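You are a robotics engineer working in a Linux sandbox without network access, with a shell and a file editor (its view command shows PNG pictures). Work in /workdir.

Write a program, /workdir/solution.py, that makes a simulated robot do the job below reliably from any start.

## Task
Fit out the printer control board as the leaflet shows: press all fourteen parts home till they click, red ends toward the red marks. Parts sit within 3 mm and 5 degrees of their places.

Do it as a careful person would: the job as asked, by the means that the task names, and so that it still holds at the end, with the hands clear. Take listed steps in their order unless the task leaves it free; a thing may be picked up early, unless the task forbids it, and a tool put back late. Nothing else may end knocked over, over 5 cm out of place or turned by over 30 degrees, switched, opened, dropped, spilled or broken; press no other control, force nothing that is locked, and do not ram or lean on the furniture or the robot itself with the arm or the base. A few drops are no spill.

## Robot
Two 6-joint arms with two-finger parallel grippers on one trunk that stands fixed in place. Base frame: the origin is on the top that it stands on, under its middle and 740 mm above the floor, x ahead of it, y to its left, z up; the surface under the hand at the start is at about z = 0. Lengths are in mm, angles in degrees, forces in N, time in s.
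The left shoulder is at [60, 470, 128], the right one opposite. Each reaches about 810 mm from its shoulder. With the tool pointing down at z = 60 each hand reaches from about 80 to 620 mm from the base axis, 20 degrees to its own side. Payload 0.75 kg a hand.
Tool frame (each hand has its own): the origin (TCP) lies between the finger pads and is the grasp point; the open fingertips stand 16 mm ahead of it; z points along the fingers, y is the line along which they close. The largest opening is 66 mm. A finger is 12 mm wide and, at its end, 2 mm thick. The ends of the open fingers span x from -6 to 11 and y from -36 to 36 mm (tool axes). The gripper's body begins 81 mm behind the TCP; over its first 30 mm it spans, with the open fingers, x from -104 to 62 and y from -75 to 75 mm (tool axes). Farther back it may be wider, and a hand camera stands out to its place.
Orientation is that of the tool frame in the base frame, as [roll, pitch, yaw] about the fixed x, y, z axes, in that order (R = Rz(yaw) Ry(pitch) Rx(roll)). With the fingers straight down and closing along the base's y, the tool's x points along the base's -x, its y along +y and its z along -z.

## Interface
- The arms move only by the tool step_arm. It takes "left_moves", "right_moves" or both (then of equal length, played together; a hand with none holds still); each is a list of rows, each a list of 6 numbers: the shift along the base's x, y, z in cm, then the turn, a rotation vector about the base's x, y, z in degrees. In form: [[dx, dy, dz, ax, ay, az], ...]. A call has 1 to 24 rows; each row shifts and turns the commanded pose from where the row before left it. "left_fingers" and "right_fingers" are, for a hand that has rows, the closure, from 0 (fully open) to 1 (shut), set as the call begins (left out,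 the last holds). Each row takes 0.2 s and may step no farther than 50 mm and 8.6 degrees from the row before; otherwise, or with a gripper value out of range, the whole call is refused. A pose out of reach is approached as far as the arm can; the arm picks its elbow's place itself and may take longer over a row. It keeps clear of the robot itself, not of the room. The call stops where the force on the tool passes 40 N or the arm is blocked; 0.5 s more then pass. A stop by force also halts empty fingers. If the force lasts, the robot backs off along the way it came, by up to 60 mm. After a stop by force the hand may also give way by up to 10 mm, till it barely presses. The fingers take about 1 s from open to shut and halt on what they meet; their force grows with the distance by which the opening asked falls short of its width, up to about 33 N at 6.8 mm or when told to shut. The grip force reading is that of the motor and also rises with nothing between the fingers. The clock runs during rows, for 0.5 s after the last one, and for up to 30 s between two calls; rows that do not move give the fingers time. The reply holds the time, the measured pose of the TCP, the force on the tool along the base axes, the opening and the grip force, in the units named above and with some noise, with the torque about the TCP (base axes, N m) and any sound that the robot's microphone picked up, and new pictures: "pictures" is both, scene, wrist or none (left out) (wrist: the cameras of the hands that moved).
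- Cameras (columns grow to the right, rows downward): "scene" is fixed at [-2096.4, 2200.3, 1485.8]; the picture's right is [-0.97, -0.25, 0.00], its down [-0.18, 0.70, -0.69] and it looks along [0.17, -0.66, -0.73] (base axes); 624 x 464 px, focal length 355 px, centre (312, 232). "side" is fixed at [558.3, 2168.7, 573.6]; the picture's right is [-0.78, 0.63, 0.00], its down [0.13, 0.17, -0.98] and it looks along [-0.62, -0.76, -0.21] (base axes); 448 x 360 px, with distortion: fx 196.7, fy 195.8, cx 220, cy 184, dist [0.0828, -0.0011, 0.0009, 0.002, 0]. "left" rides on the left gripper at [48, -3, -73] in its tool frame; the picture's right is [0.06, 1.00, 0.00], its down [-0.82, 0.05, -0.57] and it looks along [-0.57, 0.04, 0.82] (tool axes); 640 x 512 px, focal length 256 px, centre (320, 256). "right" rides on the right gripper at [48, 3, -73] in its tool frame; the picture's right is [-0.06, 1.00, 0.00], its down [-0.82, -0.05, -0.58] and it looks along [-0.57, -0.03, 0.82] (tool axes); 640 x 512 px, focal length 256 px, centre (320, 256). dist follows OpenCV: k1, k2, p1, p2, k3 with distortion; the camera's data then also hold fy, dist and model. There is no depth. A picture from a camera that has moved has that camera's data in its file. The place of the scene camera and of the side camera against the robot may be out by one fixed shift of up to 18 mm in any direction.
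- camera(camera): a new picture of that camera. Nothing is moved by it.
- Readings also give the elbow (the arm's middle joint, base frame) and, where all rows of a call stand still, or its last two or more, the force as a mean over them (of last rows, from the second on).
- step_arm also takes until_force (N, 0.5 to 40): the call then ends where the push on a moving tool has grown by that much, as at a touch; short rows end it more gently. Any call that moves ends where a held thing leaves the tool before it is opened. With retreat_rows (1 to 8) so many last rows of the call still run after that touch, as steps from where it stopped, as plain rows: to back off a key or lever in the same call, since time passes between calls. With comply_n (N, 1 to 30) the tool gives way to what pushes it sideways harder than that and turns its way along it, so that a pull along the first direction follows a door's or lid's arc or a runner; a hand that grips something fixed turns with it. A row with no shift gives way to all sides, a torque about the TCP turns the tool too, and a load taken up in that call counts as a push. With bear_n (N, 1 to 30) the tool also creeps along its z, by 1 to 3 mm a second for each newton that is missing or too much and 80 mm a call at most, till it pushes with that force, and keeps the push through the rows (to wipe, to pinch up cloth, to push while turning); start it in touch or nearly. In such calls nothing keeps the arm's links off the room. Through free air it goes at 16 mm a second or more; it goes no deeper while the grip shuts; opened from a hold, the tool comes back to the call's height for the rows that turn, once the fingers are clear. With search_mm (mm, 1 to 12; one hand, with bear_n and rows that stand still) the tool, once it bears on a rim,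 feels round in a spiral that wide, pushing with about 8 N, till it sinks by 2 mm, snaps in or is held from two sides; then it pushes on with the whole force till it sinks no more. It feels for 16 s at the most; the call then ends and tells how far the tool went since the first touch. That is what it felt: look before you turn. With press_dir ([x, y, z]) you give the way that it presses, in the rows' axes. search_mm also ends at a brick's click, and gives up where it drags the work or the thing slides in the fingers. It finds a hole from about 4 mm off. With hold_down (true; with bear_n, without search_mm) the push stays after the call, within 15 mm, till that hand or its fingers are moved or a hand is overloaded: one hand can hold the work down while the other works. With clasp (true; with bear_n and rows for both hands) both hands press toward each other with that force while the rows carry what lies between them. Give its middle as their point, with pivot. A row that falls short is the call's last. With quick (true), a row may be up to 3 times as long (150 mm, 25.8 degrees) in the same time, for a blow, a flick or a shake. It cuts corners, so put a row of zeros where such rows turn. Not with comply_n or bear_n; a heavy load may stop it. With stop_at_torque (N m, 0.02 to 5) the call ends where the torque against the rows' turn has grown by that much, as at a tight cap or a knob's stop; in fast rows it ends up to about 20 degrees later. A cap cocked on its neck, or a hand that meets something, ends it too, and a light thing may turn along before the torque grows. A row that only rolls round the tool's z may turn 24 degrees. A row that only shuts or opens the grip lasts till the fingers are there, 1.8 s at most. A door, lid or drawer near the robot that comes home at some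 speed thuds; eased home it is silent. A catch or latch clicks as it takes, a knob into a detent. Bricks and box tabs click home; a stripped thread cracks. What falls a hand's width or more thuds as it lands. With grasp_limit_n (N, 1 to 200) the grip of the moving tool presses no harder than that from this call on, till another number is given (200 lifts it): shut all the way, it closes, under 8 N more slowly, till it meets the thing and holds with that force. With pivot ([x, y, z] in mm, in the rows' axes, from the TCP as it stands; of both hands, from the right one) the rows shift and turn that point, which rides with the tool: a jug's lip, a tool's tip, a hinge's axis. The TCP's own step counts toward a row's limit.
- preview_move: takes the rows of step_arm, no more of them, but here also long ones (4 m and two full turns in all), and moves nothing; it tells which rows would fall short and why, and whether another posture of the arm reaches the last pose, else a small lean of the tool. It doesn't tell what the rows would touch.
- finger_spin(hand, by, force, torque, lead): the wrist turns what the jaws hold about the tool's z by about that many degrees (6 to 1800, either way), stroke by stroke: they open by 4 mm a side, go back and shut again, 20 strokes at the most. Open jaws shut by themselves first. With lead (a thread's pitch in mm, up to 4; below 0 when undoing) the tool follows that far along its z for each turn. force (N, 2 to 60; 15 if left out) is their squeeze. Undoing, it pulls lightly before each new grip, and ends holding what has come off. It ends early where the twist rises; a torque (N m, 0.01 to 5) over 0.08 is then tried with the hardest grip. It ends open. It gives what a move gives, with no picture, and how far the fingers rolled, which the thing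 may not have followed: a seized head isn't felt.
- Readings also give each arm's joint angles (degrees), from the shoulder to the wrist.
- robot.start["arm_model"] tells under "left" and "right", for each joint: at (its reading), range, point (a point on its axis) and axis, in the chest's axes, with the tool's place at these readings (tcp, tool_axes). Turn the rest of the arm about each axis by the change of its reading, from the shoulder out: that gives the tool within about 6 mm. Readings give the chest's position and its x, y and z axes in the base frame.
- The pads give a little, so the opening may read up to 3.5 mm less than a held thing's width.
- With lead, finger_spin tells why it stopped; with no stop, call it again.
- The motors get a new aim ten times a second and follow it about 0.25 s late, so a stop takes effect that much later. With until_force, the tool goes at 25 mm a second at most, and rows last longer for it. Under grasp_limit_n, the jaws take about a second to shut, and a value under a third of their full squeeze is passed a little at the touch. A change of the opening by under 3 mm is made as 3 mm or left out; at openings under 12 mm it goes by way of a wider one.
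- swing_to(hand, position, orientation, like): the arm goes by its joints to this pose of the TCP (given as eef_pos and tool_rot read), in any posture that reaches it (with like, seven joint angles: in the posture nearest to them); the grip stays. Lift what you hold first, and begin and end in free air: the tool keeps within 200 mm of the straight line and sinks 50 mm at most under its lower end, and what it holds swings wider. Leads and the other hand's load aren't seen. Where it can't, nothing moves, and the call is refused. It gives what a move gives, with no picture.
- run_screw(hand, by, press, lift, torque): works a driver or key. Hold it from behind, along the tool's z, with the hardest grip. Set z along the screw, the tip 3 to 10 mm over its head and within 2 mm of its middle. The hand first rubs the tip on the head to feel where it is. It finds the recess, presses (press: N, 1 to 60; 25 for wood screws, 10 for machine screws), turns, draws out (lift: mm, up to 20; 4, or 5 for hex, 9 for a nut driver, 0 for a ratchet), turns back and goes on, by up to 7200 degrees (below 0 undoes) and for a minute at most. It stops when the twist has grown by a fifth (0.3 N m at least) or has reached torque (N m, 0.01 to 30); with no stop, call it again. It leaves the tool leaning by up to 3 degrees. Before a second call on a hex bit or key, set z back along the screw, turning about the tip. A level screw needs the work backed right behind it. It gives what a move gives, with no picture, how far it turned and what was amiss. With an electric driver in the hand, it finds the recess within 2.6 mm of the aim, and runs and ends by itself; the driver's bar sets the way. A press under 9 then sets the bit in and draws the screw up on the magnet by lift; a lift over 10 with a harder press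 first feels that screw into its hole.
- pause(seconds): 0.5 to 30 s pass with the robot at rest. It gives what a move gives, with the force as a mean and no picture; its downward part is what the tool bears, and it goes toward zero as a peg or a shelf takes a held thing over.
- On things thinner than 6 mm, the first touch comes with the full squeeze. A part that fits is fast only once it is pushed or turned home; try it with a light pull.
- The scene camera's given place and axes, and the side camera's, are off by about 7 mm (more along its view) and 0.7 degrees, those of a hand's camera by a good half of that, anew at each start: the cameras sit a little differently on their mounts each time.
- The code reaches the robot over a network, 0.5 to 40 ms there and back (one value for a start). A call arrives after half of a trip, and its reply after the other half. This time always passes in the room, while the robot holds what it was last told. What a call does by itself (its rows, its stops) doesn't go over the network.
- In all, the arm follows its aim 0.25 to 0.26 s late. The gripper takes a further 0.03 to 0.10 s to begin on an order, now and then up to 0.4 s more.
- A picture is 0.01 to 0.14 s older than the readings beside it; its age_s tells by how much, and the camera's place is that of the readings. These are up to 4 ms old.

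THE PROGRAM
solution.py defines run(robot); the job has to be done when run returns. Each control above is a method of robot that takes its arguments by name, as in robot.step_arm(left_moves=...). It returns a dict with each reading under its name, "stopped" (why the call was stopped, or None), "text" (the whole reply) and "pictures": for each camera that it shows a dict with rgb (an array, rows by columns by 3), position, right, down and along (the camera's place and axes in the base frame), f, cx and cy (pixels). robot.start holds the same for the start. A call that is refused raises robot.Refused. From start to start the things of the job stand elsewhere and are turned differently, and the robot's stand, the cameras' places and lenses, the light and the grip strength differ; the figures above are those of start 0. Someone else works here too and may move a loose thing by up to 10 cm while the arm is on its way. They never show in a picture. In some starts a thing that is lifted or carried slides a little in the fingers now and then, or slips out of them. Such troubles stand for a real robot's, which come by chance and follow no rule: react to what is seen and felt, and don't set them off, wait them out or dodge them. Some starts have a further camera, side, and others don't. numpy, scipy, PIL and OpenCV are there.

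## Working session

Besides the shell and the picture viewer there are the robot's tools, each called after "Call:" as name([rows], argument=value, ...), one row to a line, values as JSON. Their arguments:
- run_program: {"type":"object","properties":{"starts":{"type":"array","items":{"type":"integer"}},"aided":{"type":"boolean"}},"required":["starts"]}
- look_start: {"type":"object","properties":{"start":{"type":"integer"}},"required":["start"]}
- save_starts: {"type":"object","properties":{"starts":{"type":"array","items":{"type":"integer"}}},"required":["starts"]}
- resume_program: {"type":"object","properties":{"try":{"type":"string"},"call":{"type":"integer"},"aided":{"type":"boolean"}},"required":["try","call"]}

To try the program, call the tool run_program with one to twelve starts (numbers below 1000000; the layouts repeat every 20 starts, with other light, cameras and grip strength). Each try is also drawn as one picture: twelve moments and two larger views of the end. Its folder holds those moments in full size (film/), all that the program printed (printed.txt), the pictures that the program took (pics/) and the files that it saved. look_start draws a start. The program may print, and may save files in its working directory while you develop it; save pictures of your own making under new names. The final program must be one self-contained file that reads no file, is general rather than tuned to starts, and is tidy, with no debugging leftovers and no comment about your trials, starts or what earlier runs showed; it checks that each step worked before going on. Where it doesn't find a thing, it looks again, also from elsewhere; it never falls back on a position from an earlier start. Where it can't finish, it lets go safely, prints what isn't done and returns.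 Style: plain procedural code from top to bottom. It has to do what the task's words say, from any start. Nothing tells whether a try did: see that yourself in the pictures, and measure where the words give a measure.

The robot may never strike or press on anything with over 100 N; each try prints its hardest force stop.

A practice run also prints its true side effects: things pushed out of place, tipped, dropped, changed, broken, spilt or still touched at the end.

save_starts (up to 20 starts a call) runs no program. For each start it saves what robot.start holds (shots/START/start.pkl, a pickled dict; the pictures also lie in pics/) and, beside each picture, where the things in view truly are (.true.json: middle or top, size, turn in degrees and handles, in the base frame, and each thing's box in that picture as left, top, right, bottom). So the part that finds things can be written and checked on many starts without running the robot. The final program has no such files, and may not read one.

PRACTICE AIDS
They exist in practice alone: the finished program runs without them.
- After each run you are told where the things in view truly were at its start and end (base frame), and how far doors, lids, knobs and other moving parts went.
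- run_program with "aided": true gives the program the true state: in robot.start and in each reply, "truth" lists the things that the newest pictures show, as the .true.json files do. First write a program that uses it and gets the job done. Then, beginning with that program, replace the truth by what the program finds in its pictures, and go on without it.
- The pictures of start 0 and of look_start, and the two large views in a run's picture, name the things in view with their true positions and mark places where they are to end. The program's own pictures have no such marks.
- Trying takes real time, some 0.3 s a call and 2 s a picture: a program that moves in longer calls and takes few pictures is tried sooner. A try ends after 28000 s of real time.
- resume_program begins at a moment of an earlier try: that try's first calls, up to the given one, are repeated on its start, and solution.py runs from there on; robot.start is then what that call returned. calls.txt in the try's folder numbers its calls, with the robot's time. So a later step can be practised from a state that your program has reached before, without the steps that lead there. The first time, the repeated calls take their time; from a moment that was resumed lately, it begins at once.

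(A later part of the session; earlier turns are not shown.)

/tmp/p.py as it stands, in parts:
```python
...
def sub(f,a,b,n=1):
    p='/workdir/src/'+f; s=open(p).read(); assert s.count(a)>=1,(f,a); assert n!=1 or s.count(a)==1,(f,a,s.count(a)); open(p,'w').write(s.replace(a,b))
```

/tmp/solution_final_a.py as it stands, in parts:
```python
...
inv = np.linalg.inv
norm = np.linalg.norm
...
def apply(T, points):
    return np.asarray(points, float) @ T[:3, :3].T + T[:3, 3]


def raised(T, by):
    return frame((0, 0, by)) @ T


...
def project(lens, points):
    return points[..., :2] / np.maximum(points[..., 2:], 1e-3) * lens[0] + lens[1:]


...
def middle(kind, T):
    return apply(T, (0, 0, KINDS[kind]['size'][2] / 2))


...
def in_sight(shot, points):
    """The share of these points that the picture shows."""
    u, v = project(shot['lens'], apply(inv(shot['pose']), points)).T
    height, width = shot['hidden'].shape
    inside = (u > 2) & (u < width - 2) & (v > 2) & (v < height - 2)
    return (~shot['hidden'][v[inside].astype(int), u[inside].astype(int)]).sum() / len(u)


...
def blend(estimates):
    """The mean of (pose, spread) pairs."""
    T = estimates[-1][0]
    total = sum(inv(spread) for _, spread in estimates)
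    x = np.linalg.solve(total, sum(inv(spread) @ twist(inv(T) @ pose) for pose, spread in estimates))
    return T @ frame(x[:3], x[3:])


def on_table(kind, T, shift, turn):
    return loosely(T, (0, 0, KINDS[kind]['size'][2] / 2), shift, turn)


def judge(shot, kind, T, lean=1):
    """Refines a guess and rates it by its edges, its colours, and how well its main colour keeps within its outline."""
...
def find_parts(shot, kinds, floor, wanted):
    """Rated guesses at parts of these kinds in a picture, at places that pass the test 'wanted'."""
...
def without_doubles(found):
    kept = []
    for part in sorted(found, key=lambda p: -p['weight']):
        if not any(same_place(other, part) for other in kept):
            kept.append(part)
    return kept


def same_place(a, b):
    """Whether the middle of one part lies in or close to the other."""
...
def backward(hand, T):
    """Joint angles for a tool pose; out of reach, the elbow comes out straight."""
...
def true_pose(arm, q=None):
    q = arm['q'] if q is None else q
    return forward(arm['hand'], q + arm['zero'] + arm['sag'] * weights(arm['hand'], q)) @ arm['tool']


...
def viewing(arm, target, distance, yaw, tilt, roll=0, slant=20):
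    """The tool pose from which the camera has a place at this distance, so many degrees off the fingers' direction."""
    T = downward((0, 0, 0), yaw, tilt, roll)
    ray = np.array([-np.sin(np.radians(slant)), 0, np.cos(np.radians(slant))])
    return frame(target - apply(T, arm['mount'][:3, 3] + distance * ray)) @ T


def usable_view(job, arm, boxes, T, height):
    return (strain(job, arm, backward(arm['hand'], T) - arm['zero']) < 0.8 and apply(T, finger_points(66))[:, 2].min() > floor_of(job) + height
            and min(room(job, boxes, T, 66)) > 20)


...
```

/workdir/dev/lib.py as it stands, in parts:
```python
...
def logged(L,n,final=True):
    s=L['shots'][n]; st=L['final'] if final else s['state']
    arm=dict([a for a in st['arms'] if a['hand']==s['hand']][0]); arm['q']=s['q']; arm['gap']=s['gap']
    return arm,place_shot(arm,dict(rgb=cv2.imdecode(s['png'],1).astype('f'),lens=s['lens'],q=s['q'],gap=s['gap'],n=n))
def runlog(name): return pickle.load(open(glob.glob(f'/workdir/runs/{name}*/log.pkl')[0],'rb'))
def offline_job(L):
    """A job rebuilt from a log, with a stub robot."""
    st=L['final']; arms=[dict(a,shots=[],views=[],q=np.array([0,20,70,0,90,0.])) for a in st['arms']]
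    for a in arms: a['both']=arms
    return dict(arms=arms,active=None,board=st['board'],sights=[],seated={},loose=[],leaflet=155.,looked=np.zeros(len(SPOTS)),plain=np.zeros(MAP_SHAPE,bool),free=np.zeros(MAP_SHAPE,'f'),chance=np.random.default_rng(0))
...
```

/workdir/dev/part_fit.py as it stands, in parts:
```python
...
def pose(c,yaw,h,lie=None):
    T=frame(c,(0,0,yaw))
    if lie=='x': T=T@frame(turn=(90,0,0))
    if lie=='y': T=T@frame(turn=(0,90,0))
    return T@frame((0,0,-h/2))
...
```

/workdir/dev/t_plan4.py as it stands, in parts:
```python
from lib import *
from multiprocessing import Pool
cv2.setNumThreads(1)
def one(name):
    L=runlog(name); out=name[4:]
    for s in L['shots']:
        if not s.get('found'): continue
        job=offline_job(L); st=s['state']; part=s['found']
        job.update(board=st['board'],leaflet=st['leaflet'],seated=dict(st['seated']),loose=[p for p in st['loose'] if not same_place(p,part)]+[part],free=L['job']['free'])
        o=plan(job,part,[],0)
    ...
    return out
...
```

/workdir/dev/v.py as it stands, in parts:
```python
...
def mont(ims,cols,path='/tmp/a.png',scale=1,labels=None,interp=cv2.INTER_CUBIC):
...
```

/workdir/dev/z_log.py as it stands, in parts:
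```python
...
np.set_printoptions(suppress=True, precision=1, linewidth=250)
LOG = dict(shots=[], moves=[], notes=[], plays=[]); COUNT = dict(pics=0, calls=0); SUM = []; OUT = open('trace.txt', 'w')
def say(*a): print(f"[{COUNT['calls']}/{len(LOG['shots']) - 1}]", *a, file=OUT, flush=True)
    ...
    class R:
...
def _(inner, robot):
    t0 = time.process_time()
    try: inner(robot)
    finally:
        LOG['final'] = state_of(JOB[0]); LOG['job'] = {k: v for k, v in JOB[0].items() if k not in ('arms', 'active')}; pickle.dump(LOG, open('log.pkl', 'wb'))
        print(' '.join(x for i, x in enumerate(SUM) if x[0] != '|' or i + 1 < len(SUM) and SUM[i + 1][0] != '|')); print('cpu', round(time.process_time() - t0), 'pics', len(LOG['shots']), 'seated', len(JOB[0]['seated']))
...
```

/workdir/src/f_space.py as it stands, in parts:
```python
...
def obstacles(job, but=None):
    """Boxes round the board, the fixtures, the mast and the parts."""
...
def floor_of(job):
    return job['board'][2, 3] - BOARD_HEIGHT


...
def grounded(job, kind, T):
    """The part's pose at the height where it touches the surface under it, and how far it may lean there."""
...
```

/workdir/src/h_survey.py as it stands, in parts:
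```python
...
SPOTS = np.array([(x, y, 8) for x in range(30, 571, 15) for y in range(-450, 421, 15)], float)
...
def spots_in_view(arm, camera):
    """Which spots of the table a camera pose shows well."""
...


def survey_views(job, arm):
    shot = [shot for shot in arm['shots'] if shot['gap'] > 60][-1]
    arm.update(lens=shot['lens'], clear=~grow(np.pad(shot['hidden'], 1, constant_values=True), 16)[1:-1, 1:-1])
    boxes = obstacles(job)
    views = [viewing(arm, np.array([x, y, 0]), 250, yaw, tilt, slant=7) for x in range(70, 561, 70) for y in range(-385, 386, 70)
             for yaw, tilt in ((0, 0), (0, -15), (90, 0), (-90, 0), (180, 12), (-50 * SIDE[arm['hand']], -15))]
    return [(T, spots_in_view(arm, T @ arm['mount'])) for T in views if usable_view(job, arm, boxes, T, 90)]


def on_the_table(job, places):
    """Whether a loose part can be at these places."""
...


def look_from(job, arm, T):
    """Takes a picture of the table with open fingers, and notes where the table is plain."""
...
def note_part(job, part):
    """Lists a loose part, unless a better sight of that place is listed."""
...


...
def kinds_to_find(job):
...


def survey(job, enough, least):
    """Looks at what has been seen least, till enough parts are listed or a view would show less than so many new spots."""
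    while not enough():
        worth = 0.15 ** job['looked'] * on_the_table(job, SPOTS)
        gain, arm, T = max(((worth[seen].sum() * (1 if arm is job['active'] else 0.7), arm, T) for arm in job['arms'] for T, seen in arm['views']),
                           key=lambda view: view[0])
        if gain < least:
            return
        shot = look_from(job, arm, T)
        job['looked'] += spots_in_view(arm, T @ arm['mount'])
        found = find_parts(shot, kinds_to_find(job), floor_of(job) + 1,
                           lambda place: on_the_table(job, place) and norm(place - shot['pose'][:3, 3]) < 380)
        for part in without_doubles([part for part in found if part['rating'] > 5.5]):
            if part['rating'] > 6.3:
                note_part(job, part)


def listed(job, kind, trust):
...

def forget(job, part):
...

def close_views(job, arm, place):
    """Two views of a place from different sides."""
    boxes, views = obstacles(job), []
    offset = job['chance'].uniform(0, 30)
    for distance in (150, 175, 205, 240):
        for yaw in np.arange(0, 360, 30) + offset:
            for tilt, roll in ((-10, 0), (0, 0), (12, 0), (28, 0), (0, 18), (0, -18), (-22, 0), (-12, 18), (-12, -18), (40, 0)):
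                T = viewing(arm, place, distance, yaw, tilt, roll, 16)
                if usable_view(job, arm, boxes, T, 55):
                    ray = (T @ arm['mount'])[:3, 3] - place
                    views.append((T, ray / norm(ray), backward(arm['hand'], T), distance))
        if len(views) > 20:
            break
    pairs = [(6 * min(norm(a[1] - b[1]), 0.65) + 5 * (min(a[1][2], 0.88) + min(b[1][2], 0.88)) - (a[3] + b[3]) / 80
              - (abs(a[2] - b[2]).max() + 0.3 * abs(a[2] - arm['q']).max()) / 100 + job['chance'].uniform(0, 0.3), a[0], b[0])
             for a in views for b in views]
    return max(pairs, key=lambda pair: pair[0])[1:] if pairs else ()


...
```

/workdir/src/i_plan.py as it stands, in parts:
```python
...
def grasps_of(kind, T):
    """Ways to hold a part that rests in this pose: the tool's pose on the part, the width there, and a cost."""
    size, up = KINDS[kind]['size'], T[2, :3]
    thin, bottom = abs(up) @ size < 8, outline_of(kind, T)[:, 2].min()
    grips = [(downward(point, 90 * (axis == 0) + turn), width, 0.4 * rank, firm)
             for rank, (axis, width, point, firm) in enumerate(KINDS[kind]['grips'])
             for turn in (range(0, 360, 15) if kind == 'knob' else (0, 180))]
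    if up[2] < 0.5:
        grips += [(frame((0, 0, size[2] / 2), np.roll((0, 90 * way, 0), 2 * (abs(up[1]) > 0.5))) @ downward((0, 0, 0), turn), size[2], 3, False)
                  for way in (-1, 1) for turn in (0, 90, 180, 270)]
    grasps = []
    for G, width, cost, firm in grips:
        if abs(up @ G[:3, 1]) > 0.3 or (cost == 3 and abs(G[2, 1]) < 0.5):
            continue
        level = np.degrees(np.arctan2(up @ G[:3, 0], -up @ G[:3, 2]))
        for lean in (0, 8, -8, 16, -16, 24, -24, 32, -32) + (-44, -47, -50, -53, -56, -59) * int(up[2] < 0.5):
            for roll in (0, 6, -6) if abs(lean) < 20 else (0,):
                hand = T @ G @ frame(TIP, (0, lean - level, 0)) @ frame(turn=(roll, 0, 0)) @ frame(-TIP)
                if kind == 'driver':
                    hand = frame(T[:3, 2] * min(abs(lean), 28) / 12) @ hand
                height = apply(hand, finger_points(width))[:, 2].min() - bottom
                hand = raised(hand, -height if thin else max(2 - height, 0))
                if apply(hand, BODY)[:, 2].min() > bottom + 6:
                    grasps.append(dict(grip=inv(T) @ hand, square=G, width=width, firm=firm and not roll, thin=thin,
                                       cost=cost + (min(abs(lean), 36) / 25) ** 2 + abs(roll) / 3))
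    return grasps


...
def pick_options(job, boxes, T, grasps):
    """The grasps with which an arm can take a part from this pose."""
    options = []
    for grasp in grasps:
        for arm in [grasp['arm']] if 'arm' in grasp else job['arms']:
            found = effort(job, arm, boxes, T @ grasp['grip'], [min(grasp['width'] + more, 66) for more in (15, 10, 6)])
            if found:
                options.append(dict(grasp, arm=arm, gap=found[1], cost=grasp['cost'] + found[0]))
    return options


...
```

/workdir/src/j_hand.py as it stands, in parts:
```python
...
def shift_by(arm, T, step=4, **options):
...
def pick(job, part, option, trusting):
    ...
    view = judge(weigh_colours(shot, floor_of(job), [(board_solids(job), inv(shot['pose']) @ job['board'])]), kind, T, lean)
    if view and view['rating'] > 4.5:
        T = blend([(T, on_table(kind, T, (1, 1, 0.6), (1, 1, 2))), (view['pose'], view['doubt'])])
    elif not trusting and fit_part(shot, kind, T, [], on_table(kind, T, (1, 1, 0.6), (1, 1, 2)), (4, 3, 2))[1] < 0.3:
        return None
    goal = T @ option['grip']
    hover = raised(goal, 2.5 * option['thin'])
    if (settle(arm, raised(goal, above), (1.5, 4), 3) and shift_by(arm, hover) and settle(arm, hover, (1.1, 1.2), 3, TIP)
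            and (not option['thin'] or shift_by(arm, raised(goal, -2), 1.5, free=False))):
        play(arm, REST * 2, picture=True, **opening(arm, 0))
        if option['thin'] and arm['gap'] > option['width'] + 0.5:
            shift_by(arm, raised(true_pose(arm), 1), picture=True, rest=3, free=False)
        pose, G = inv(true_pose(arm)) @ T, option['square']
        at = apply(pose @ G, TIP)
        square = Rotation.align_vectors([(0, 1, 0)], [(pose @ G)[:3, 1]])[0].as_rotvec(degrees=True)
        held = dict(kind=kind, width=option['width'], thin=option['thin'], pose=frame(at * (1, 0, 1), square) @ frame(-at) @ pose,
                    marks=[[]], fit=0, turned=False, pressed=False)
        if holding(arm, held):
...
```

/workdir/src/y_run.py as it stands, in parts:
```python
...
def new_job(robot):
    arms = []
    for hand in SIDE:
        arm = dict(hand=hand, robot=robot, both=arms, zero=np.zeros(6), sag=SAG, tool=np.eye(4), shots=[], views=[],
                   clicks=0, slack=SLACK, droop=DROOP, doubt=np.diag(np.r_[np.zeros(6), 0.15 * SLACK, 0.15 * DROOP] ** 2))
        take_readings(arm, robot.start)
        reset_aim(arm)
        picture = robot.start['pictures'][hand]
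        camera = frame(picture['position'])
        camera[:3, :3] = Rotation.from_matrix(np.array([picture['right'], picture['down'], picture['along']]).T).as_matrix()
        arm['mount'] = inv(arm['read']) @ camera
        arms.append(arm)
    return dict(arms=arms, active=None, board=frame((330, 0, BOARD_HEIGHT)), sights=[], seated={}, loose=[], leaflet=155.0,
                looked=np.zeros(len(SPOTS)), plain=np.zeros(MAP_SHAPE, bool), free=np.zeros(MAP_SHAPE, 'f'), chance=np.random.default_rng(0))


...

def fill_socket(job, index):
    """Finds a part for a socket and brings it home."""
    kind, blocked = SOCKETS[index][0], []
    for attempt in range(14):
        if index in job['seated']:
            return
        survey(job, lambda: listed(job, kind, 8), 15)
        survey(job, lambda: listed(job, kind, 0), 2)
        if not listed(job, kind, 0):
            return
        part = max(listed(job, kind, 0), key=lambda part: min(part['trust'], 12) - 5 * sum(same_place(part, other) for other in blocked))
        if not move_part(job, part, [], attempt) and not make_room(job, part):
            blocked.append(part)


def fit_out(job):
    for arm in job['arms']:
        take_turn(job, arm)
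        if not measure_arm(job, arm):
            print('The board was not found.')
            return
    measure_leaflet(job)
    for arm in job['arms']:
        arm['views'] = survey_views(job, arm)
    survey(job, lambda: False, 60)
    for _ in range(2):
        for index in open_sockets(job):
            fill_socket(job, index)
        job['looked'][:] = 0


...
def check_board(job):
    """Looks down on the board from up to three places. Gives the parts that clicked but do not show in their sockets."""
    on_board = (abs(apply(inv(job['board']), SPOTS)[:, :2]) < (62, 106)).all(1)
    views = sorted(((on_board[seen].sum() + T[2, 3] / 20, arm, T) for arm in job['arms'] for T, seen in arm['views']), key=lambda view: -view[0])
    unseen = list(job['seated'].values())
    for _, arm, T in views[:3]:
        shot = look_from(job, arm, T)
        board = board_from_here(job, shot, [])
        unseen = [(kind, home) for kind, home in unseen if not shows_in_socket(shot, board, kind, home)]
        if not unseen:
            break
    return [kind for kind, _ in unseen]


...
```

```bash
cd /workdir && python3 - <<'E'
import sys; sys.path.insert(0,'/tmp')
from p import sub
sub('i_plan.py', """firm=firm and not roll, thin=thin,
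                                       cost=cost""", """firm=firm and not roll, thin=thin,
                                       by_edge=kind in ('display', 'processor'), cost=cost""")
sub('i_plan.py', '''    """The grasps with which an arm can take a part from this pose."""''', '''    """The grasps with which an arm can take a part from this pose. A grip on a module's thin edge needs room to go down fully."""''')
sub('i_plan.py', """                options.append(dict(grasp, arm=arm, gap=found[1], cost=grasp['cost'] + found[0]))""", """                cramped = grasp['by_edge'] and found[1] < grasp['width'] + 8
                options.append(dict(grasp, arm=arm, gap=found[1], cost=grasp['cost'] + found[0] + 3 * cramped))""")
sub('j_hand.py', """            and (not option['thin'] or shift_by(arm, raised(goal, -2), 1.5, free=False))):""", """            and (not option['thin'] or shift_by(arm, raised(goal, -2), 1.5, free=False))
            and (not option['by_edge'] or trusting or true_pose(arm)[2, 3] < goal[2, 3] + 2.8)):""")
E
R=$(cd runs; ls -d 025_start* 027_start* 029_start*); cp -r src /tmp/src_now; ./py dev/t_plan4.py $R | cut -d' ' -f1-4 | paste -sd'|'; ./py dev/t_plan4.py $R | grep -c NONE; ./mk dev/z_log.py
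```

```text
start78 0.1 0.7 0.4|start79 1.5 4.4s 0.1|start80 0.5 0.7 0.1|start81 3.7s 0.2 1.0|start82 0.3 0.4 0.5|start83 0.1 0.3 0.5|start84 0.3 1.6 0.1|start85 0.4 0.3 4.3|start86 0.1 0.6 0.4|start87 2.3 0.4 0.1|start88 3.7s 0.3 0.6|start89 0.4 0.2 0.1|start90 0.1 0.9 0.6|start91 0.4 0.4 0.2|start92 0.8 0.2 0.4|start93 0.4 1.5 1.5|start128 3.7s 0.2 0.3|start133 0.4 1.4 0.1|start140 0.5 4.1 0.1|start141 3.7s 0.2 1.1|start146 0.1 0.6 0.4|start95 0.9 0.9 3.7s
0
1804 solution.py
```

Call:
run_program(starts=[168,156,161,155], aided=true)

```text
start 168: the program ran to its end; ended at 1149 s after 396 calls; force stops 0; side effects: none; picture: runs/030_start168/film.png
truly, at the start (base frame, mm): stepper driver middle [516.0, 231.0, 12.0], turned 51.0 degrees; stepper driver middle [373.0, 190.0, 14.0], turned -156.0 degrees; stepper driver middle [248.0, 86.0, 14.0], turned -154.0 degrees; plug-in relay middle [339.0, 136.0, 10.0], turned -180.0 degrees; terminal block middle [311.0, -288.0, 12.0], turned 29.0 degrees; terminal block middle [463.0, -118.0, 14.0], turned 54.0 degrees; processor module middle [427.0, 233.0, 9.0], turned -106.0 degrees; display module middle [244.0, -62.0, 10.0], turned -20.0 degrees; scrap tray middle [350.0, 333.0, 13.0], turned -90.0 degrees; leaflet middle [623.0, -19.0, 133.0], turned -90.0 degrees; worn gear middle [405.0, 488.0, 9.0], turned -90.0 degrees
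truly, at the end (base frame, mm): stepper driver middle [379.0, -3.0, 34.0], turned -90.0 degrees; stepper driver middle [379.0, 35.0, 34.0], turned -90.0 degrees; stepper driver middle [379.0, 73.0, 34.0], turned -90.0 degrees; stepper driver middle [379.0, -41.0, 34.0], turned -90.0 degrees; red fuse middle [341.0, 78.0, 31.0], turned 89.0 degrees; plug-in relay middle [335.0, 40.0, 37.0], turned 89.0 degrees; yellow fuse middle [307.0, 78.0, 31.0], turned 90.0 degrees; plug-in relay middle [303.0, 40.0, 37.0], turned 90.0 degrees; terminal block middle [347.0, -86.0, 33.0], turned -90.0 degrees; terminal block middle [385.0, -86.0, 33.0], turned 90.0 degrees; terminal block middle [309.0, -86.0, 33.0], turned 90.0 degrees; processor module middle [343.0, -28.0, 28.0], turned -90.0 degrees; display module middle [303.0, -10.0, 30.0], turned -90.0 degrees; menu knob middle [303.0, -54.0, 37.0], turned 113.0 degrees; scrap tray middle [350.0, 333.0, 13.0], turned -90.0 degrees; leaflet middle [623.0, -19.0, 133.0], turned -90.0 degrees
All fourteen parts clicked home and show in their sockets.
|0 stage |4 noclick |6 stage straight |7 straight |9 straight
cpu 170 pics 108 seated 14

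start 156: the program ran to its end; ended at 1088 s after 335 calls; force stops 0; side effects: none; picture: runs/030_start156/film.png
truly, at the start (base frame, mm): stepper driver middle [504.0, 180.0, 12.0], turned -40.0 degrees; stepper driver middle [319.0, 78.0, 14.0], turned -78.0 degrees; stepper driver middle [251.0, 24.0, 14.0], turned 96.0 degrees; plug-in relay middle [424.0, 181.0, 17.0], turned 159.0 degrees; yellow fuse middle [281.0, -180.0, 5.0], turned -5.0 degrees; plug-in relay middle [390.0, 94.0, 17.0], turned 156.0 degrees; terminal block middle [465.0, 45.0, 14.0], turned 169.0 degrees; display module middle [442.0, -161.0, 10.0], turned 18.0 degrees; menu knob middle [286.0, 136.0, 10.0], turned 127.0 degrees; scrap tray middle [350.0, 283.0, 13.0], turned -90.0 degrees; leaflet middle [611.0, -130.0, 133.0], turned -90.0 degrees; worn gear middle [405.0, 438.0, 9.0], turned -90.0 degrees; leaflet middle [619.0, 468.0, 133.0], turned -90.0 degrees
truly, at the end (base frame, mm): stepper driver middle [379.0, 22.0, 34.0], turned -90.0 degrees; stepper driver middle [379.0, -91.0, 34.0], turned -90.0 degrees; stepper driver middle [379.0, -54.0, 34.0], turned -90.0 degrees; stepper driver middle [379.0, -15.0, 34.0], turned -90.0 degrees; red fuse middle [341.0, 28.0, 31.0], turned 90.0 degrees; plug-in relay middle [335.0, -11.0, 37.0], turned -91.0 degrees; yellow fuse middle [307.0, 28.0, 31.0], turned 89.0 degrees; plug-in relay middle [303.0, -10.0, 37.0], turned -90.0 degrees; terminal block middle [347.0, -137.0, 33.0], turned -90.0 degrees; terminal block middle [309.0, -137.0, 33.0], turned -90.0 degrees; terminal block middle [385.0, -137.0, 33.0], turned -90.0 degrees; processor module middle [343.0, -78.0, 29.0], turned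 -90.0 degrees; display module middle [303.0, -60.0, 29.0], turned -90.0 degrees; menu knob middle [303.0, -105.0, 37.0], turned 117.0 degrees; new gear middle [215.0, 352.0, 9.0], turned -90.0 degrees; scrap tray middle [350.0, 283.0, 13.0], turned -90.0 degrees
All fourteen parts clicked home and show in their sockets.
|0 stage unfit |6 stage |7 straight
cpu 171 pics 108 seated 14

start 161: the program ran to its end; ended at 1550 s after 428 calls; force stops 0; side effects: none; picture: runs/030_start161/film.png
truly, at the start (base frame, mm): stepper driver middle [486.0, 97.0, 12.0], turned 148.0 degrees; stepper driver middle [451.0, -3.0, 14.0], turned -177.0 degrees; plug-in relay middle [383.0, 254.0, 17.0], turned 38.0 degrees; yellow fuse middle [483.0, -96.0, 5.0], turned 157.0 degrees; plug-in relay middle [293.0, 221.0, 17.0], turned -44.0 degrees; terminal block middle [505.0, 46.0, 9.0], turned -163.0 degrees; terminal block middle [472.0, -55.0, 14.0], turned 60.0 degrees; terminal block middle [282.0, -204.0, 12.0], turned 80.0 degrees; processor module middle [162.0, -59.0, 7.0], turned 112.0 degrees; display module middle [243.0, 58.0, 10.0], turned 13.0 degrees; menu knob middle [181.0, 176.0, 9.0], turned -50.0 degrees; scrap tray middle [350.0, 383.0, 13.0], turned -90.0 degrees; leaflet middle [616.0, 66.0, 133.0], turned -89.0 degrees
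truly, at the end (base frame, mm): stepper driver middle [379.0, 123.0, 34.0], turned -90.0 degrees; stepper driver middle [379.0, 85.0, 34.0], turned -90.0 degrees; stepper driver middle [379.0, 47.0, 34.0], turned -90.0 degrees; stepper driver middle [379.0, 9.0, 34.0], turned -90.0 degrees; red fuse middle [341.0, 128.0, 31.0], turned 89.0 degrees; plug-in relay middle [335.0, 90.0, 37.0], turned 90.0 degrees; yellow fuse middle [483.0, -96.0, 5.0], turned 157.0 degrees; plug-in relay middle [303.0, 90.0, 37.0], turned 91.0 degrees; terminal block middle [385.0, -36.0, 33.0], turned -89.0 degrees; terminal block middle [309.0, -36.0, 33.0], turned 90.0 degrees; terminal block middle [347.0, -36.0, 33.0], turned 90.0 degrees; processor module middle [343.0, 22.0, 28.0], turned -90.0 degrees; display module middle [303.0, 39.0, 30.0], turned -90.0 degrees; menu knob middle [303.0, -4.0, 37.0], turned -45.0 degrees; leaflet middle [616.0, 66.0, 133.0], turned -89.0 degrees; scrap tray middle [350.0, 383.0, 13.0], turned -90.0 degrees
Not fitted: yellow fuse
|0 nopick gone |3 nopick |4 slid2 |6 stage |7 gone FAIL |8 unfit |11 stage |12 nopick |13 nopick |7 gone gone gone FAIL
cpu 245 pics 173 seated 13

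start 155: the program ran to its end; ended at 1166 s after 363 calls; force stops 0; side effects: none; picture: runs/030_start155/film.png
truly, at the start (base frame, mm): stepper driver middle [378.0, 158.0, 14.0], turned -79.0 degrees; stepper driver middle [218.0, 133.0, 14.0], turned 33.0 degrees; stepper driver middle [322.0, 165.0, 14.0], turned 67.0 degrees; stepper driver middle [257.0, 135.0, 14.0], turned -179.0 degrees; red fuse middle [210.0, -29.0, 5.0], turned -3.0 degrees; plug-in relay middle [442.0, 252.0, 17.0], turned -57.0 degrees; plug-in relay middle [248.0, -62.0, 17.0], turned -60.0 degrees; terminal block middle [231.0, 30.0, 14.0], turned 58.0 degrees; processor module middle [442.0, -60.0, 9.0], turned -173.0 degrees; scrap tray middle [350.0, 283.0, 13.0], turned -90.0 degrees; new gear middle [215.0, 352.0, 9.0], turned -90.0 degrees; worn gear middle [405.0, 438.0, 9.0], turned -90.0 degrees; leaflet middle [619.0, -52.0, 133.0], turned -90.0 degrees; leaflet middle [619.0, 468.0, 133.0], turned -90.0 degrees; cooling fan middle [380.0, 588.0, 7.0], turned -90.0 degrees
truly, at the end (base frame, mm): stepper driver middle [379.0, -91.0, 34.0], turned -90.0 degrees; stepper driver middle [379.0, -16.0, 34.0], turned -90.0 degrees; stepper driver middle [379.0, 23.0, 34.0], turned -90.0 degrees; stepper driver middle [379.0, -54.0, 34.0], turned -90.0 degrees; red fuse middle [341.0, 27.0, 31.0], turned 90.0 degrees; plug-in relay middle [303.0, -10.0, 37.0], turned -90.0 degrees; yellow fuse middle [307.0, 27.0, 31.0], turned 90.0 degrees; plug-in relay middle [335.0, -11.0, 37.0], turned -90.0 degrees; terminal block middle [309.0, -137.0, 33.0], turned -90.0 degrees; terminal block middle [347.0, -137.0, 33.0], turned -90.0 degrees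; terminal block middle [385.0, -136.0, 33.0], turned -90.0 degrees; processor module middle [343.0, -78.0, 28.0], turned -90.0 degrees; display module middle [303.0, -61.0, 30.0], turned -90.0 degrees; menu knob middle [303.0, -104.0, 37.0], turned -89.0 degrees; scrap tray middle [350.0, 283.0, 13.0], turned -90.0 degrees; leaflet middle [619.0, -52.0, 133.0], turned -90.0 degrees
All fourteen parts clicked home and show in their sockets.
|1 stage |6 straight |7 stage |8 noclick
cpu 187 pics 113 seated 14
```

```bash
cd /workdir && grep -E "yellow|NOPICK|==== (7|8)" runs/030_start161/trace.txt | cut -c1-170; cat > dev/t_yel.py <<'E'
from lib import *
L=runlog(sys.argv[1]); p=np.array(eval(sys.argv[2]),float); ims=[]; labels=[]
for n,s in enumerate(L['shots']):
    if 'held' in s or s['gap']<60 or n<18: continue
    arm,shot=logged(L,n,False); c=apply(inv(shot['pose']),p)
    if c[2]<30 or norm(c)>340 or in_sight(shot,p[None])<1: continue
    u,v=project(shot['lens'],c); r=int(30*shot['lens'][0]/c[2])
    ims.append(cv2.resize(cv2.getRectSubPix(shot['rgb'],(2*r,2*r),(float(u),float(v))).clip(0,255).astype('u1'),(170,170),interpolation=cv2.INTER_CUBIC)); labels.append(n)
mont(ims[:24],8,labels=labels); print(labels)
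E
./py dev/t_yel.py 030_start161 "(487,-98,4)"
```

```text
[54/35]  NOPICK [65.9, 65.9, 65.9, 47.0]
[111/56]  NOPICK [25.2, 11.8, 25.2, 25.2]
[204/81] ==== 7 yellow fuse
[214/85] examine right yellow fuse L [485.3 -99.2   4.2] t10.7 -> None
[236/97] ==== 8 relay
[326/126]  NOPICK [65.9, 65.9, 28.9, 28.9]
[350/134]  NOPICK [65.9, 65.9, 28.9, 28.9]
[366/139] ==== 7 yellow fuse
[368/141] examine right yellow fuse L [488.5 -98.6   4.5] t9.5 -> None
[397/156] examine right yellow fuse L [485.3 -99.    4.2] t11.7 -> None
[416/166] examine right yellow fuse L [486.  -99.1   4.3] t11.6 -> None
[19, 21, 28, 29, 54, 58, 62, 84, 85, 86, 89, 114, 119, 124, 125, 132, 133, 135, 136, 140, 141, 142, 149, 150, 155, 156, 157, 160, 164, 165, 166, 167, 168, 169, 171]
```

View /tmp/a.png

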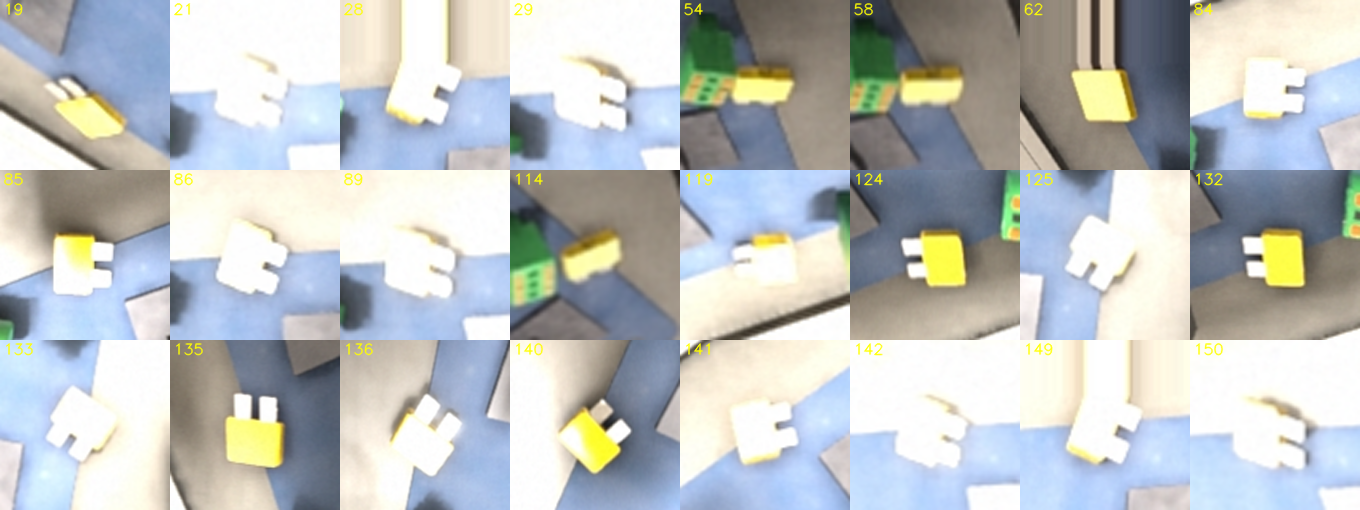

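```bash
cd /workdir && python3 - <<'E'
import sys; sys.path.insert(0,'/tmp')
from p import sub
sub('h_survey.py', """    return [(T, spots_in_view(arm, T @ arm['mount'])) for T in views if usable_view(job, arm, boxes, T, 90)]""",
"""    return [dict(arm=arm, pose=T, spots=spots_in_view(arm, T @ arm['mount']), uses=0) for T in views if usable_view(job, arm, boxes, T, 90)]""")
sub('h_survey.py', '''    """Looks at what has been seen least, till enough parts are listed or a view would show less than so many new spots."""
    while not enough():
        worth = 0.15 ** job['looked'] * on_the_table(job, SPOTS)
        gain, arm, T = max(((worth[seen].sum() * (1 if arm is job['active'] else 0.7), arm, T) for arm in job['arms'] for T, seen in arm['views']),
                           key=lambda view: view[0])
        if gain < least:
            return
        shot = look_from(job, arm, T)
        job['looked'] += spots_in_view(arm, T @ arm['mount'])
''', '''    """Looks at what has been seen least, from fresh places, till enough parts are listed or a view would show less than so many new spots."""
    while not enough():
        worth = 0.15 ** job['looked'] * on_the_table(job, SPOTS)
        gains = [worth[view['spots']].sum() * 0.5 ** view['uses'] * (1 if view['arm'] is job['active'] else 0.7) for view in job['views']]
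        if max(gains) < least:
            return
        view = job['views'][np.argmax(gains)]
        shot = look_from(job, view['arm'], view['pose'])
        job['looked'] += view['spots']
        view['uses'] += 1
''')
s=open('/workdir/src/h_survey.py').read()
s=s[:s.index('def close_views')]+'''def close_views(job, arm, place, shots):
    """Two views of a place from different sides, and from other sides than these pictures."""
    boxes, views = obstacles(job), []
    offset = job['chance'].uniform(0, 30)
    used = [ray / norm(ray) for shot in shots for ray in [shot['pose'][:3, 3] - place]]
    for distance in (150, 175, 205, 240):
        for yaw in np.arange(0, 360, 30) + offset:
            for tilt, roll in ((-10, 0), (0, 0), (12, 0), (28, 0), (0, 18), (0, -18), (-22, 0), (-12, 18), (-12, -18), (40, 0)):
                T = viewing(arm, place, distance, yaw, tilt, roll, 16)
                if usable_view(job, arm, boxes, T, 55):
                    ray = ((T @ arm['mount'])[:3, 3] - place) / distance
                    merit = 5 * min(ray[2], 0.88) - distance / 80 + 12 * min([norm(ray - other) for other in used] + [0.6])
                    views.append((T, ray, backward(arm['hand'], T), merit))
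        if len(views) > 20 and not shots:
            break
    pairs = [(a[3] + b[3] + 6 * min(norm(a[1] - b[1]), 0.65) - (abs(a[2] - b[2]).max() + 0.3 * abs(a[2] - arm['q']).max()) / 100
              + job['chance'].uniform(0, 0.3), a[0], b[0]) for a in views for b in views]
    return max(pairs, key=lambda pair: pair[0])[1:] if pairs else ()


def parts_near(job, shots, part):
    """The parts that these pictures together show at and round the place of a listed one."""
    place = middle(part['kind'], part['pose'])
    guesses = [guess for shot in shots for guess in find_parts(shot, kinds_to_find(job), floor_of(job) + 1,
                                                               lambda at: norm(at[:2] - place[:2]) < 50) if guess['rating'] > 4]
    guesses = [guess for guess in guesses if guess['weight'] > max(other['weight'] for other in guesses if same_place(other, guess)) - 0.6]
    found = []
    for guess in guesses + [part]:
        level, lean = grounded(job, guess['kind'], guess['pose'])
        views = [view for view in (judge(shot, guess['kind'], guess['pose'], lean) for shot in shots) if view]
        views = sorted(views, key=lambda view: -view['rating'])[:2]
        if not views:
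            continue
        ratings = [view['rating'] for view in views] + [2]
        T = blend([(level, on_table(guess['kind'], level, (9, 9, 1.1), (lean + 0.5, lean + 0.5, 20)))]
                  + [(view['pose'], view['doubt']) for view in views])
        found.append(dict(kind=guess['kind'], pose=T, rating=0.7 * max(ratings) + 0.3 * sorted(ratings)[-2], pixels=views[0]['pixels'],
                          weight=np.mean([view['weight'] for view in views]) - 0.5 * (len(views) < 2)))
    return without_doubles([other for other in found if other['rating'] > 6])


def examine(job, arm, part):
    """Looks closely at a listed part from two sides, and from more where it does not show, as under glare.
    Lists what is there. Gives the part anew, or None."""
    kind, place, shots = part['kind'], middle(part['kind'], part['pose']), []
    for _ in range(3):
        shots += [look_from(job, arm, T) for T in close_views(job, arm, place, shots)]
        found = parts_near(job, shots, part)
        nearest = min([other for other in found if other['kind'] == kind], default=None, key=lambda other: norm(middle(kind, other['pose']) - place))
        if nearest:
            break
    forget(job, part)
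    if nearest:
        job['loose'] = [other for other in job['loose'] if not same_place(other, nearest)]
        note_part(job, nearest)
    for other in found:
        if other is not nearest:
            note_part(job, other)
    return nearest
'''
open('/workdir/src/h_survey.py','w').write(s)
sub('y_run.py', "shots=[], views=[],", "shots=[],")
sub('y_run.py', "sights=[], seated={}", "sights=[], views=[], seated={}")
sub('y_run.py', "arm['views'] = survey_views(job, arm)", "job['views'] += survey_views(job, arm)")
sub('y_run.py', """    views = sorted(((on_board[seen].sum() + T[2, 3] / 20, arm, T) for arm in job['arms'] for T, seen in arm['views']), key=lambda view: -view[0])
    unseen = list(job['seated'].values())
    for _, arm, T in views[:3]:
        shot = look_from(job, arm, T)
""", """    unseen = list(job['seated'].values())
    for view in sorted(job['views'], key=lambda view: -on_board[view['spots']].sum() - view['pose'][2, 3] / 20)[:3]:
        shot = look_from(job, view['arm'], view['pose'])
""")
sub('y_run.py', """        if not listed(job, kind, 0):
            return
""", """        if not listed(job, kind, 0):
            job['looked'][:] = 0
            survey(job, lambda: listed(job, kind, 0), 2)
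        if not listed(job, kind, 0):
            return
""")
sub('y_run.py', """            fill_socket(job, index)
        job['looked'][:] = 0
""", """            fill_socket(job, index)
""")
E
sed -i "s/if k not in ('arms', 'active')/if k not in ('arms', 'active', 'views')/" dev/z_log.py
cat > dev/t_glare.py <<'E'
from lib import *
L=runlog('030_start161'); p=np.array([486,-99,4.]); job=offline_job(L); job['leaflet']=L['final']['leaflet']; R=[]
for n,s in enumerate(L['shots']):
    if 'held' in s or s['gap']<60 or n<18: continue
    arm,shot=logged(L,n,False); c=apply(inv(shot['pose']),p)
    if c[2]<30 or norm(c)>340 or in_sight(shot,p[None])<1: continue
    r=shot['pose'][:3,3]-p; R.append((r/norm(r),cv2.getRectSubPix(shot['rgb'],(3,3),tuple(map(float,project(shot['lens'],c))))[...,2].mean()))
print('white',[tuple(r[:2].round(2).tolist()) for r,b in R if b>215][:14]); print('yellow',[tuple(r[:2].round(2).tolist()) for r,b in R if b<150])
for seed in range(3):
    job['chance']=np.random.default_rng(seed); arm=job['arms'][1]; shots=[]; t=time.time()
    for _ in range(3): shots+=[dict(pose=T@arm['mount']) for T in close_views(job,arm,p,shots)]
    print([tuple(((s['pose'][:3,3]-p)/norm(s['pose'][:3,3]-p))[:2].round(2).tolist()) for s in shots],round(time.time()-t,1))
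E
./py dev/t_glare.py; grep -n "views" src/*.py | grep -v "^src/h_survey\|g_calib" | cut -c1-140
```

```text
white [(-0.07, -0.3), (-0.33, 0.24), (-0.05, -0.66), (-0.39, 0.11), (-0.08, -0.02), (-0.07, -0.51), (-0.82, 0.32), (0.0, -0.17), (-0.02, 0.07), (0.12, -0.35), (-0.33, 0.23), (-0.07, -0.29), (-0.33, 0.23), (-0.05, -0.66)]
yellow [(-0.87, 0.12), (0.09, 0.85), (0.26, -0.08), (-0.42, 0.38), (-0.39, 0.34), (-0.38, 0.08), (0.14, -0.25)]
[(-0.31, 0.27), (0.21, -0.18), (-0.55, -0.27), (-0.04, -0.61), (-0.19, -0.36), (0.13, 0.24)] 0.7
[(-0.39, 0.1), (0.27, -0.07), (0.15, -0.6), (-0.44, -0.43), (-0.13, -0.24), (-0.01, 0.28)] 0.7
[(0.06, -0.4), (-0.04, 0.27), (-0.51, -0.2), (-0.6, 0.12), (-0.21, -0.17), (-0.39, 0.48)] 0.7
src/y_run.py:17:    return dict(arms=arms, active=None, board=frame((330, 0, BOARD_HEIGHT)), sights=[], views=[], seated={}, loose=[], leafl
src/y_run.py:79:        job['views'] += survey_views(job, arm)
src/y_run.py:104:    for view in sorted(job['views'], key=lambda view: -on_board[view['spots']].sum() - view['pose'][2, 3] / 20)[:3]:
```

```bash
cd /workdir && ./mk dev/z_log.py
```

```text
1818 solution.py
```

Call:
run_program(starts=[161,162,163], aided=true)

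```text
start 161: the program ran to its end; ended at 2726 s after 704 calls; force stops 1, the hardest at 40 N; side effects: none; picture: runs/031_start161/film.png
truly, at the start (base frame, mm): stepper driver middle [486.0, 97.0, 12.0], turned 148.0 degrees; stepper driver middle [451.0, -3.0, 14.0], turned -177.0 degrees; plug-in relay middle [383.0, 254.0, 17.0], turned 38.0 degrees; yellow fuse middle [483.0, -96.0, 5.0], turned 157.0 degrees; plug-in relay middle [293.0, 221.0, 17.0], turned -44.0 degrees; terminal block middle [505.0, 46.0, 9.0], turned -163.0 degrees; terminal block middle [472.0, -55.0, 14.0], turned 60.0 degrees; terminal block middle [282.0, -204.0, 12.0], turned 80.0 degrees; processor module middle [162.0, -59.0, 7.0], turned 112.0 degrees; display module middle [243.0, 58.0, 10.0], turned 13.0 degrees; menu knob middle [181.0, 176.0, 9.0], turned -50.0 degrees; scrap tray middle [350.0, 383.0, 13.0], turned -90.0 degrees; leaflet middle [616.0, 66.0, 133.0], turned -89.0 degrees
truly, at the end (base frame, mm): stepper driver middle [379.0, 123.0, 34.0], turned -90.0 degrees; stepper driver middle [379.0, 47.0, 34.0], turned -91.0 degrees; stepper driver middle [379.0, 85.0, 34.0], turned -90.0 degrees; stepper driver middle [379.0, 9.0, 34.0], turned -90.0 degrees; red fuse middle [341.0, 127.0, 31.0], turned 90.0 degrees; plug-in relay middle [335.0, 90.0, 37.0], turned 90.0 degrees; yellow fuse middle [307.0, 127.0, 31.0], turned -90.0 degrees; plug-in relay middle [303.0, 90.0, 37.0], turned 90.0 degrees; terminal block middle [385.0, -36.0, 33.0], turned -90.0 degrees; terminal block middle [309.0, -36.0, 33.0], turned 90.0 degrees; terminal block middle [347.0, -36.0, 33.0], turned 90.0 degrees; processor module middle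 [343.0, 21.0, 29.0], turned -90.0 degrees; display module middle [303.0, 39.0, 29.0], turned -90.0 degrees; menu knob middle [303.0, -4.0, 37.0], turned -51.0 degrees; leaflet middle [616.0, 66.0, 133.0], turned -89.0 degrees; scrap tray middle [350.0, 383.0, 13.0], turned -90.0 degrees
All fourteen parts clicked home and show in their sockets.
|0 stage |2 noclick |5 noclick |6 gone gone gone stage straight |7 gone gone gone nopick gone gone gone gone gone stage |11 stage unfit unfit back unfit unfit unfit back unfit back unfit |12 nopick gone |13 unfit unfit back slid2 unfit
cpu 507 pics 309 seated 14

start 162: the program ran to its end; ended at 1088 s after 347 calls; force stops 0; side effects: none; picture: runs/031_start162/film.png
truly, at the start (base frame, mm): stepper driver middle [406.0, 214.0, 14.0], turned 176.0 degrees; stepper driver middle [448.0, 201.0, 14.0], turned 53.0 degrees; stepper driver middle [360.0, 195.0, 14.0], turned 15.0 degrees; stepper driver middle [247.0, 192.0, 14.0], turned -36.0 degrees; plug-in relay middle [313.0, 212.0, 17.0], turned 33.0 degrees; yellow fuse middle [398.0, -236.0, 3.0], turned -3.0 degrees; plug-in relay middle [237.0, 119.0, 17.0], turned 5.0 degrees; terminal block middle [442.0, 162.0, 14.0], turned -125.0 degrees; leaflet middle [620.0, 73.0, 133.0], turned -89.0 degrees; scrap tray middle [350.0, 383.0, 13.0], turned -90.0 degrees; new gear middle [215.0, 452.0, 9.0], turned -90.0 degrees
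truly, at the end (base frame, mm): stepper driver middle [379.0, 122.0, 34.0], turned -91.0 degrees; stepper driver middle [379.0, 85.0, 34.0], turned -90.0 degrees; stepper driver middle [379.0, 8.0, 34.0], turned -90.0 degrees; stepper driver middle [379.0, 46.0, 34.0], turned -90.0 degrees; red fuse middle [341.0, 127.0, 31.0], turned 90.0 degrees; plug-in relay middle [335.0, 90.0, 37.0], turned 90.0 degrees; yellow fuse middle [307.0, 128.0, 31.0], turned 90.0 degrees; plug-in relay middle [303.0, 90.0, 37.0], turned 90.0 degrees; terminal block middle [347.0, -37.0, 33.0], turned -91.0 degrees; terminal block middle [309.0, -37.0, 33.0], turned 90.0 degrees; terminal block middle [385.0, -36.0, 33.0], turned -90.0 degrees; processor module middle [343.0, 21.0, 28.0], turned -90.0 degrees; display module middle [303.0, 40.0, 30.0], turned -90.0 degrees; menu knob middle [303.0, -5.0, 37.0], turned 85.0 degrees; leaflet middle [620.0, 73.0, 133.0], turned -89.0 degrees; scrap tray middle [350.0, 383.0, 13.0], turned -90.0 degrees
All fourteen parts clicked home and show in their sockets.
|6 stage straight |7 stage straight
cpu 158 pics 108 seated 14

start 163: the program ran to its end; ended at 1093 s after 336 calls; force stops 0; side effects: none; picture: runs/031_start163/film.png
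truly, at the start (base frame, mm): stepper driver middle [254.0, 295.0, 14.0], turned -138.0 degrees; stepper driver middle [243.0, 187.0, 14.0], turned -61.0 degrees; stepper driver middle [292.0, 237.0, 14.0], turned -138.0 degrees; stepper driver middle [171.0, 54.0, 12.0], turned -38.0 degrees; red fuse middle [477.0, 59.0, 5.0], turned 131.0 degrees; plug-in relay middle [188.0, 119.0, 17.0], turned 88.0 degrees; yellow fuse middle [350.0, -259.0, 3.0], turned 116.0 degrees; terminal block middle [174.0, -120.0, 12.0], turned 135.0 degrees; terminal block middle [452.0, -32.0, 14.0], turned 103.0 degrees; terminal block middle [492.0, -194.0, 12.0], turned -155.0 degrees; processor module middle [473.0, 231.0, 9.0], turned -70.0 degrees; display module middle [232.0, 43.0, 10.0], turned -148.0 degrees; menu knob middle [481.0, 136.0, 10.0], turned 130.0 degrees; scrap tray middle [350.0, 383.0, 13.0], turned -90.0 degrees; leaflet middle [619.0, 48.0, 133.0], turned -90.0 degrees; worn gear middle [405.0, 538.0, 9.0], turned -90.0 degrees
truly, at the end (base frame, mm): stepper driver middle [379.0, 123.0, 34.0], turned -90.0 degrees; stepper driver middle [379.0, 47.0, 34.0], turned -90.0 degrees; stepper driver middle [379.0, 8.0, 34.0], turned -90.0 degrees; stepper driver middle [379.0, 85.0, 34.0], turned -90.0 degrees; red fuse middle [341.0, 127.0, 31.0], turned -90.0 degrees; plug-in relay middle [335.0, 90.0, 37.0], turned 90.0 degrees; yellow fuse middle [307.0, 128.0, 31.0], turned -89.0 degrees; plug-in relay middle [303.0, 89.0, 37.0], turned 90.0 degrees; terminal block middle [347.0, -37.0, 33.0], turned 90.0 degrees; terminal block middle [309.0, -37.0, 33.0], turned 91.0 degrees; terminal block middle [385.0, -37.0, 33.0], turned 90.0 degrees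; processor module middle [343.0, 22.0, 28.0], turned -90.0 degrees; display module middle [303.0, 39.0, 29.0], turned -90.0 degrees; menu knob middle [303.0, -5.0, 37.0], turned 136.0 degrees; leaflet middle [619.0, 48.0, 133.0], turned -90.0 degrees; scrap tray middle [350.0, 383.0, 13.0], turned -90.0 degrees
All fourteen parts clicked home and show in their sockets.
|0 gone |2 noclick |6 stage |7 stage straight |9 unfit |11 unfit
cpu 163 pics 117 seated 14
```

```bash
cd /workdir && grep -E "examine.*(fuse|None)|NOPICK|BACK" runs/031_start161/trace.txt | cut -c1-130; cat > dev/t_gone.py <<'E'
from lib import *
import re
name=sys.argv[1]; L=runlog(name); ims=[]; labels=[]
rows=[l for l in open(f'/workdir/runs/{name}/trace.txt') if 'examine' in l and '-> None' in l]
for l in [rows[int(k)] for k in sys.argv[2:]]:
    last=int(l.split('/')[1].split(']')[0]); p=np.array(re.findall(r'\[([^\]]*)\]',l)[1].split(),float)
    for n in range(last-5,last+1):
        arm,shot=logged(L,n,False); c=apply(inv(shot['pose']),p); u,v=project(shot['lens'],c); r=int(30*shot['lens'][0]/c[2])
        ims.append(cv2.resize(cv2.getRectSubPix(shot['rgb'],(2*r,2*r),(float(u),float(v))).clip(0,255).astype('u1'),(120,120),interpolation=cv2.INTER_CUBIC)); labels.append(n)
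mont(ims,12,labels=labels)
E
./py dev/t_gone.py 031_start161 0 1 2 3 4 5 6 7 8 9
```

```text
[192/74] examine right red fuse L [159.1  56.7   3. ] t12.6 -> None
[209/86] examine left red fuse L [405.8 414.1   3.9] t6.7 -> None
[219/94] examine left red fuse L [405.9 376.    3.9] t6.7 -> None
[228/99] examine right red fuse L [158.8  57.6   4. ] t13.2 -> red fuse L [160.3  56.5   2.9] t7.8
[245/104] examine left red fuse L [225.  -45.    4.8] t20.0 -> red fuse L [225.2 -45.7   5.4] t14.5
[268/114] examine left yellow fuse L [217.8 454.2   3.9] t7.0 -> None
[278/121] examine left yellow fuse L [214.9 453.9   3.9] t6.4 -> None
[289/129] examine left yellow fuse L [216.9 456.4   3.8] t6.3 -> None
[315/144] examine right yellow fuse L [486.1 -99.5   4.1] t11.1 -> yellow fuse L [487.9 -98.8   4.3] t9.6
[316/145]  NOPICK [65.9, 65.9, 65.9, 34.0]
[324/151] examine right yellow fuse L [487.9 -98.8   4.3] t9.6 -> None
[346/164] examine right yellow fuse L [486.3 -99.1   4.1] t11.7 -> None
[364/176] examine left yellow fuse L [214.4 463.3   3.6] t6.6 -> None
[378/185] examine right yellow fuse L [ 540.  -145.5    3.4] t5.7 -> None
[391/194] examine left yellow fuse L [219.2 463.1   3.7] t6.9 -> None
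[408/203] examine right yellow fuse L [487.1 -98.5   4.2] t12.1 -> yellow fuse L [486.6 -97.3   6.5] t8.9
[424/208] examine left yellow fuse L [225.  -15.    4.8] t20.0 -> yellow fuse L [224.1 -15.7   5.9] t13.3
[525/238]   BACK
[542/245]   BACK
[563/253]   BACK
[597/264]  NOPICK [65.9, 65.9, 28.9, 28.9]
[605/270] examine right terminal [477.6 -58.   13.6] t7.8 -> None
[670/299]   BACK
```

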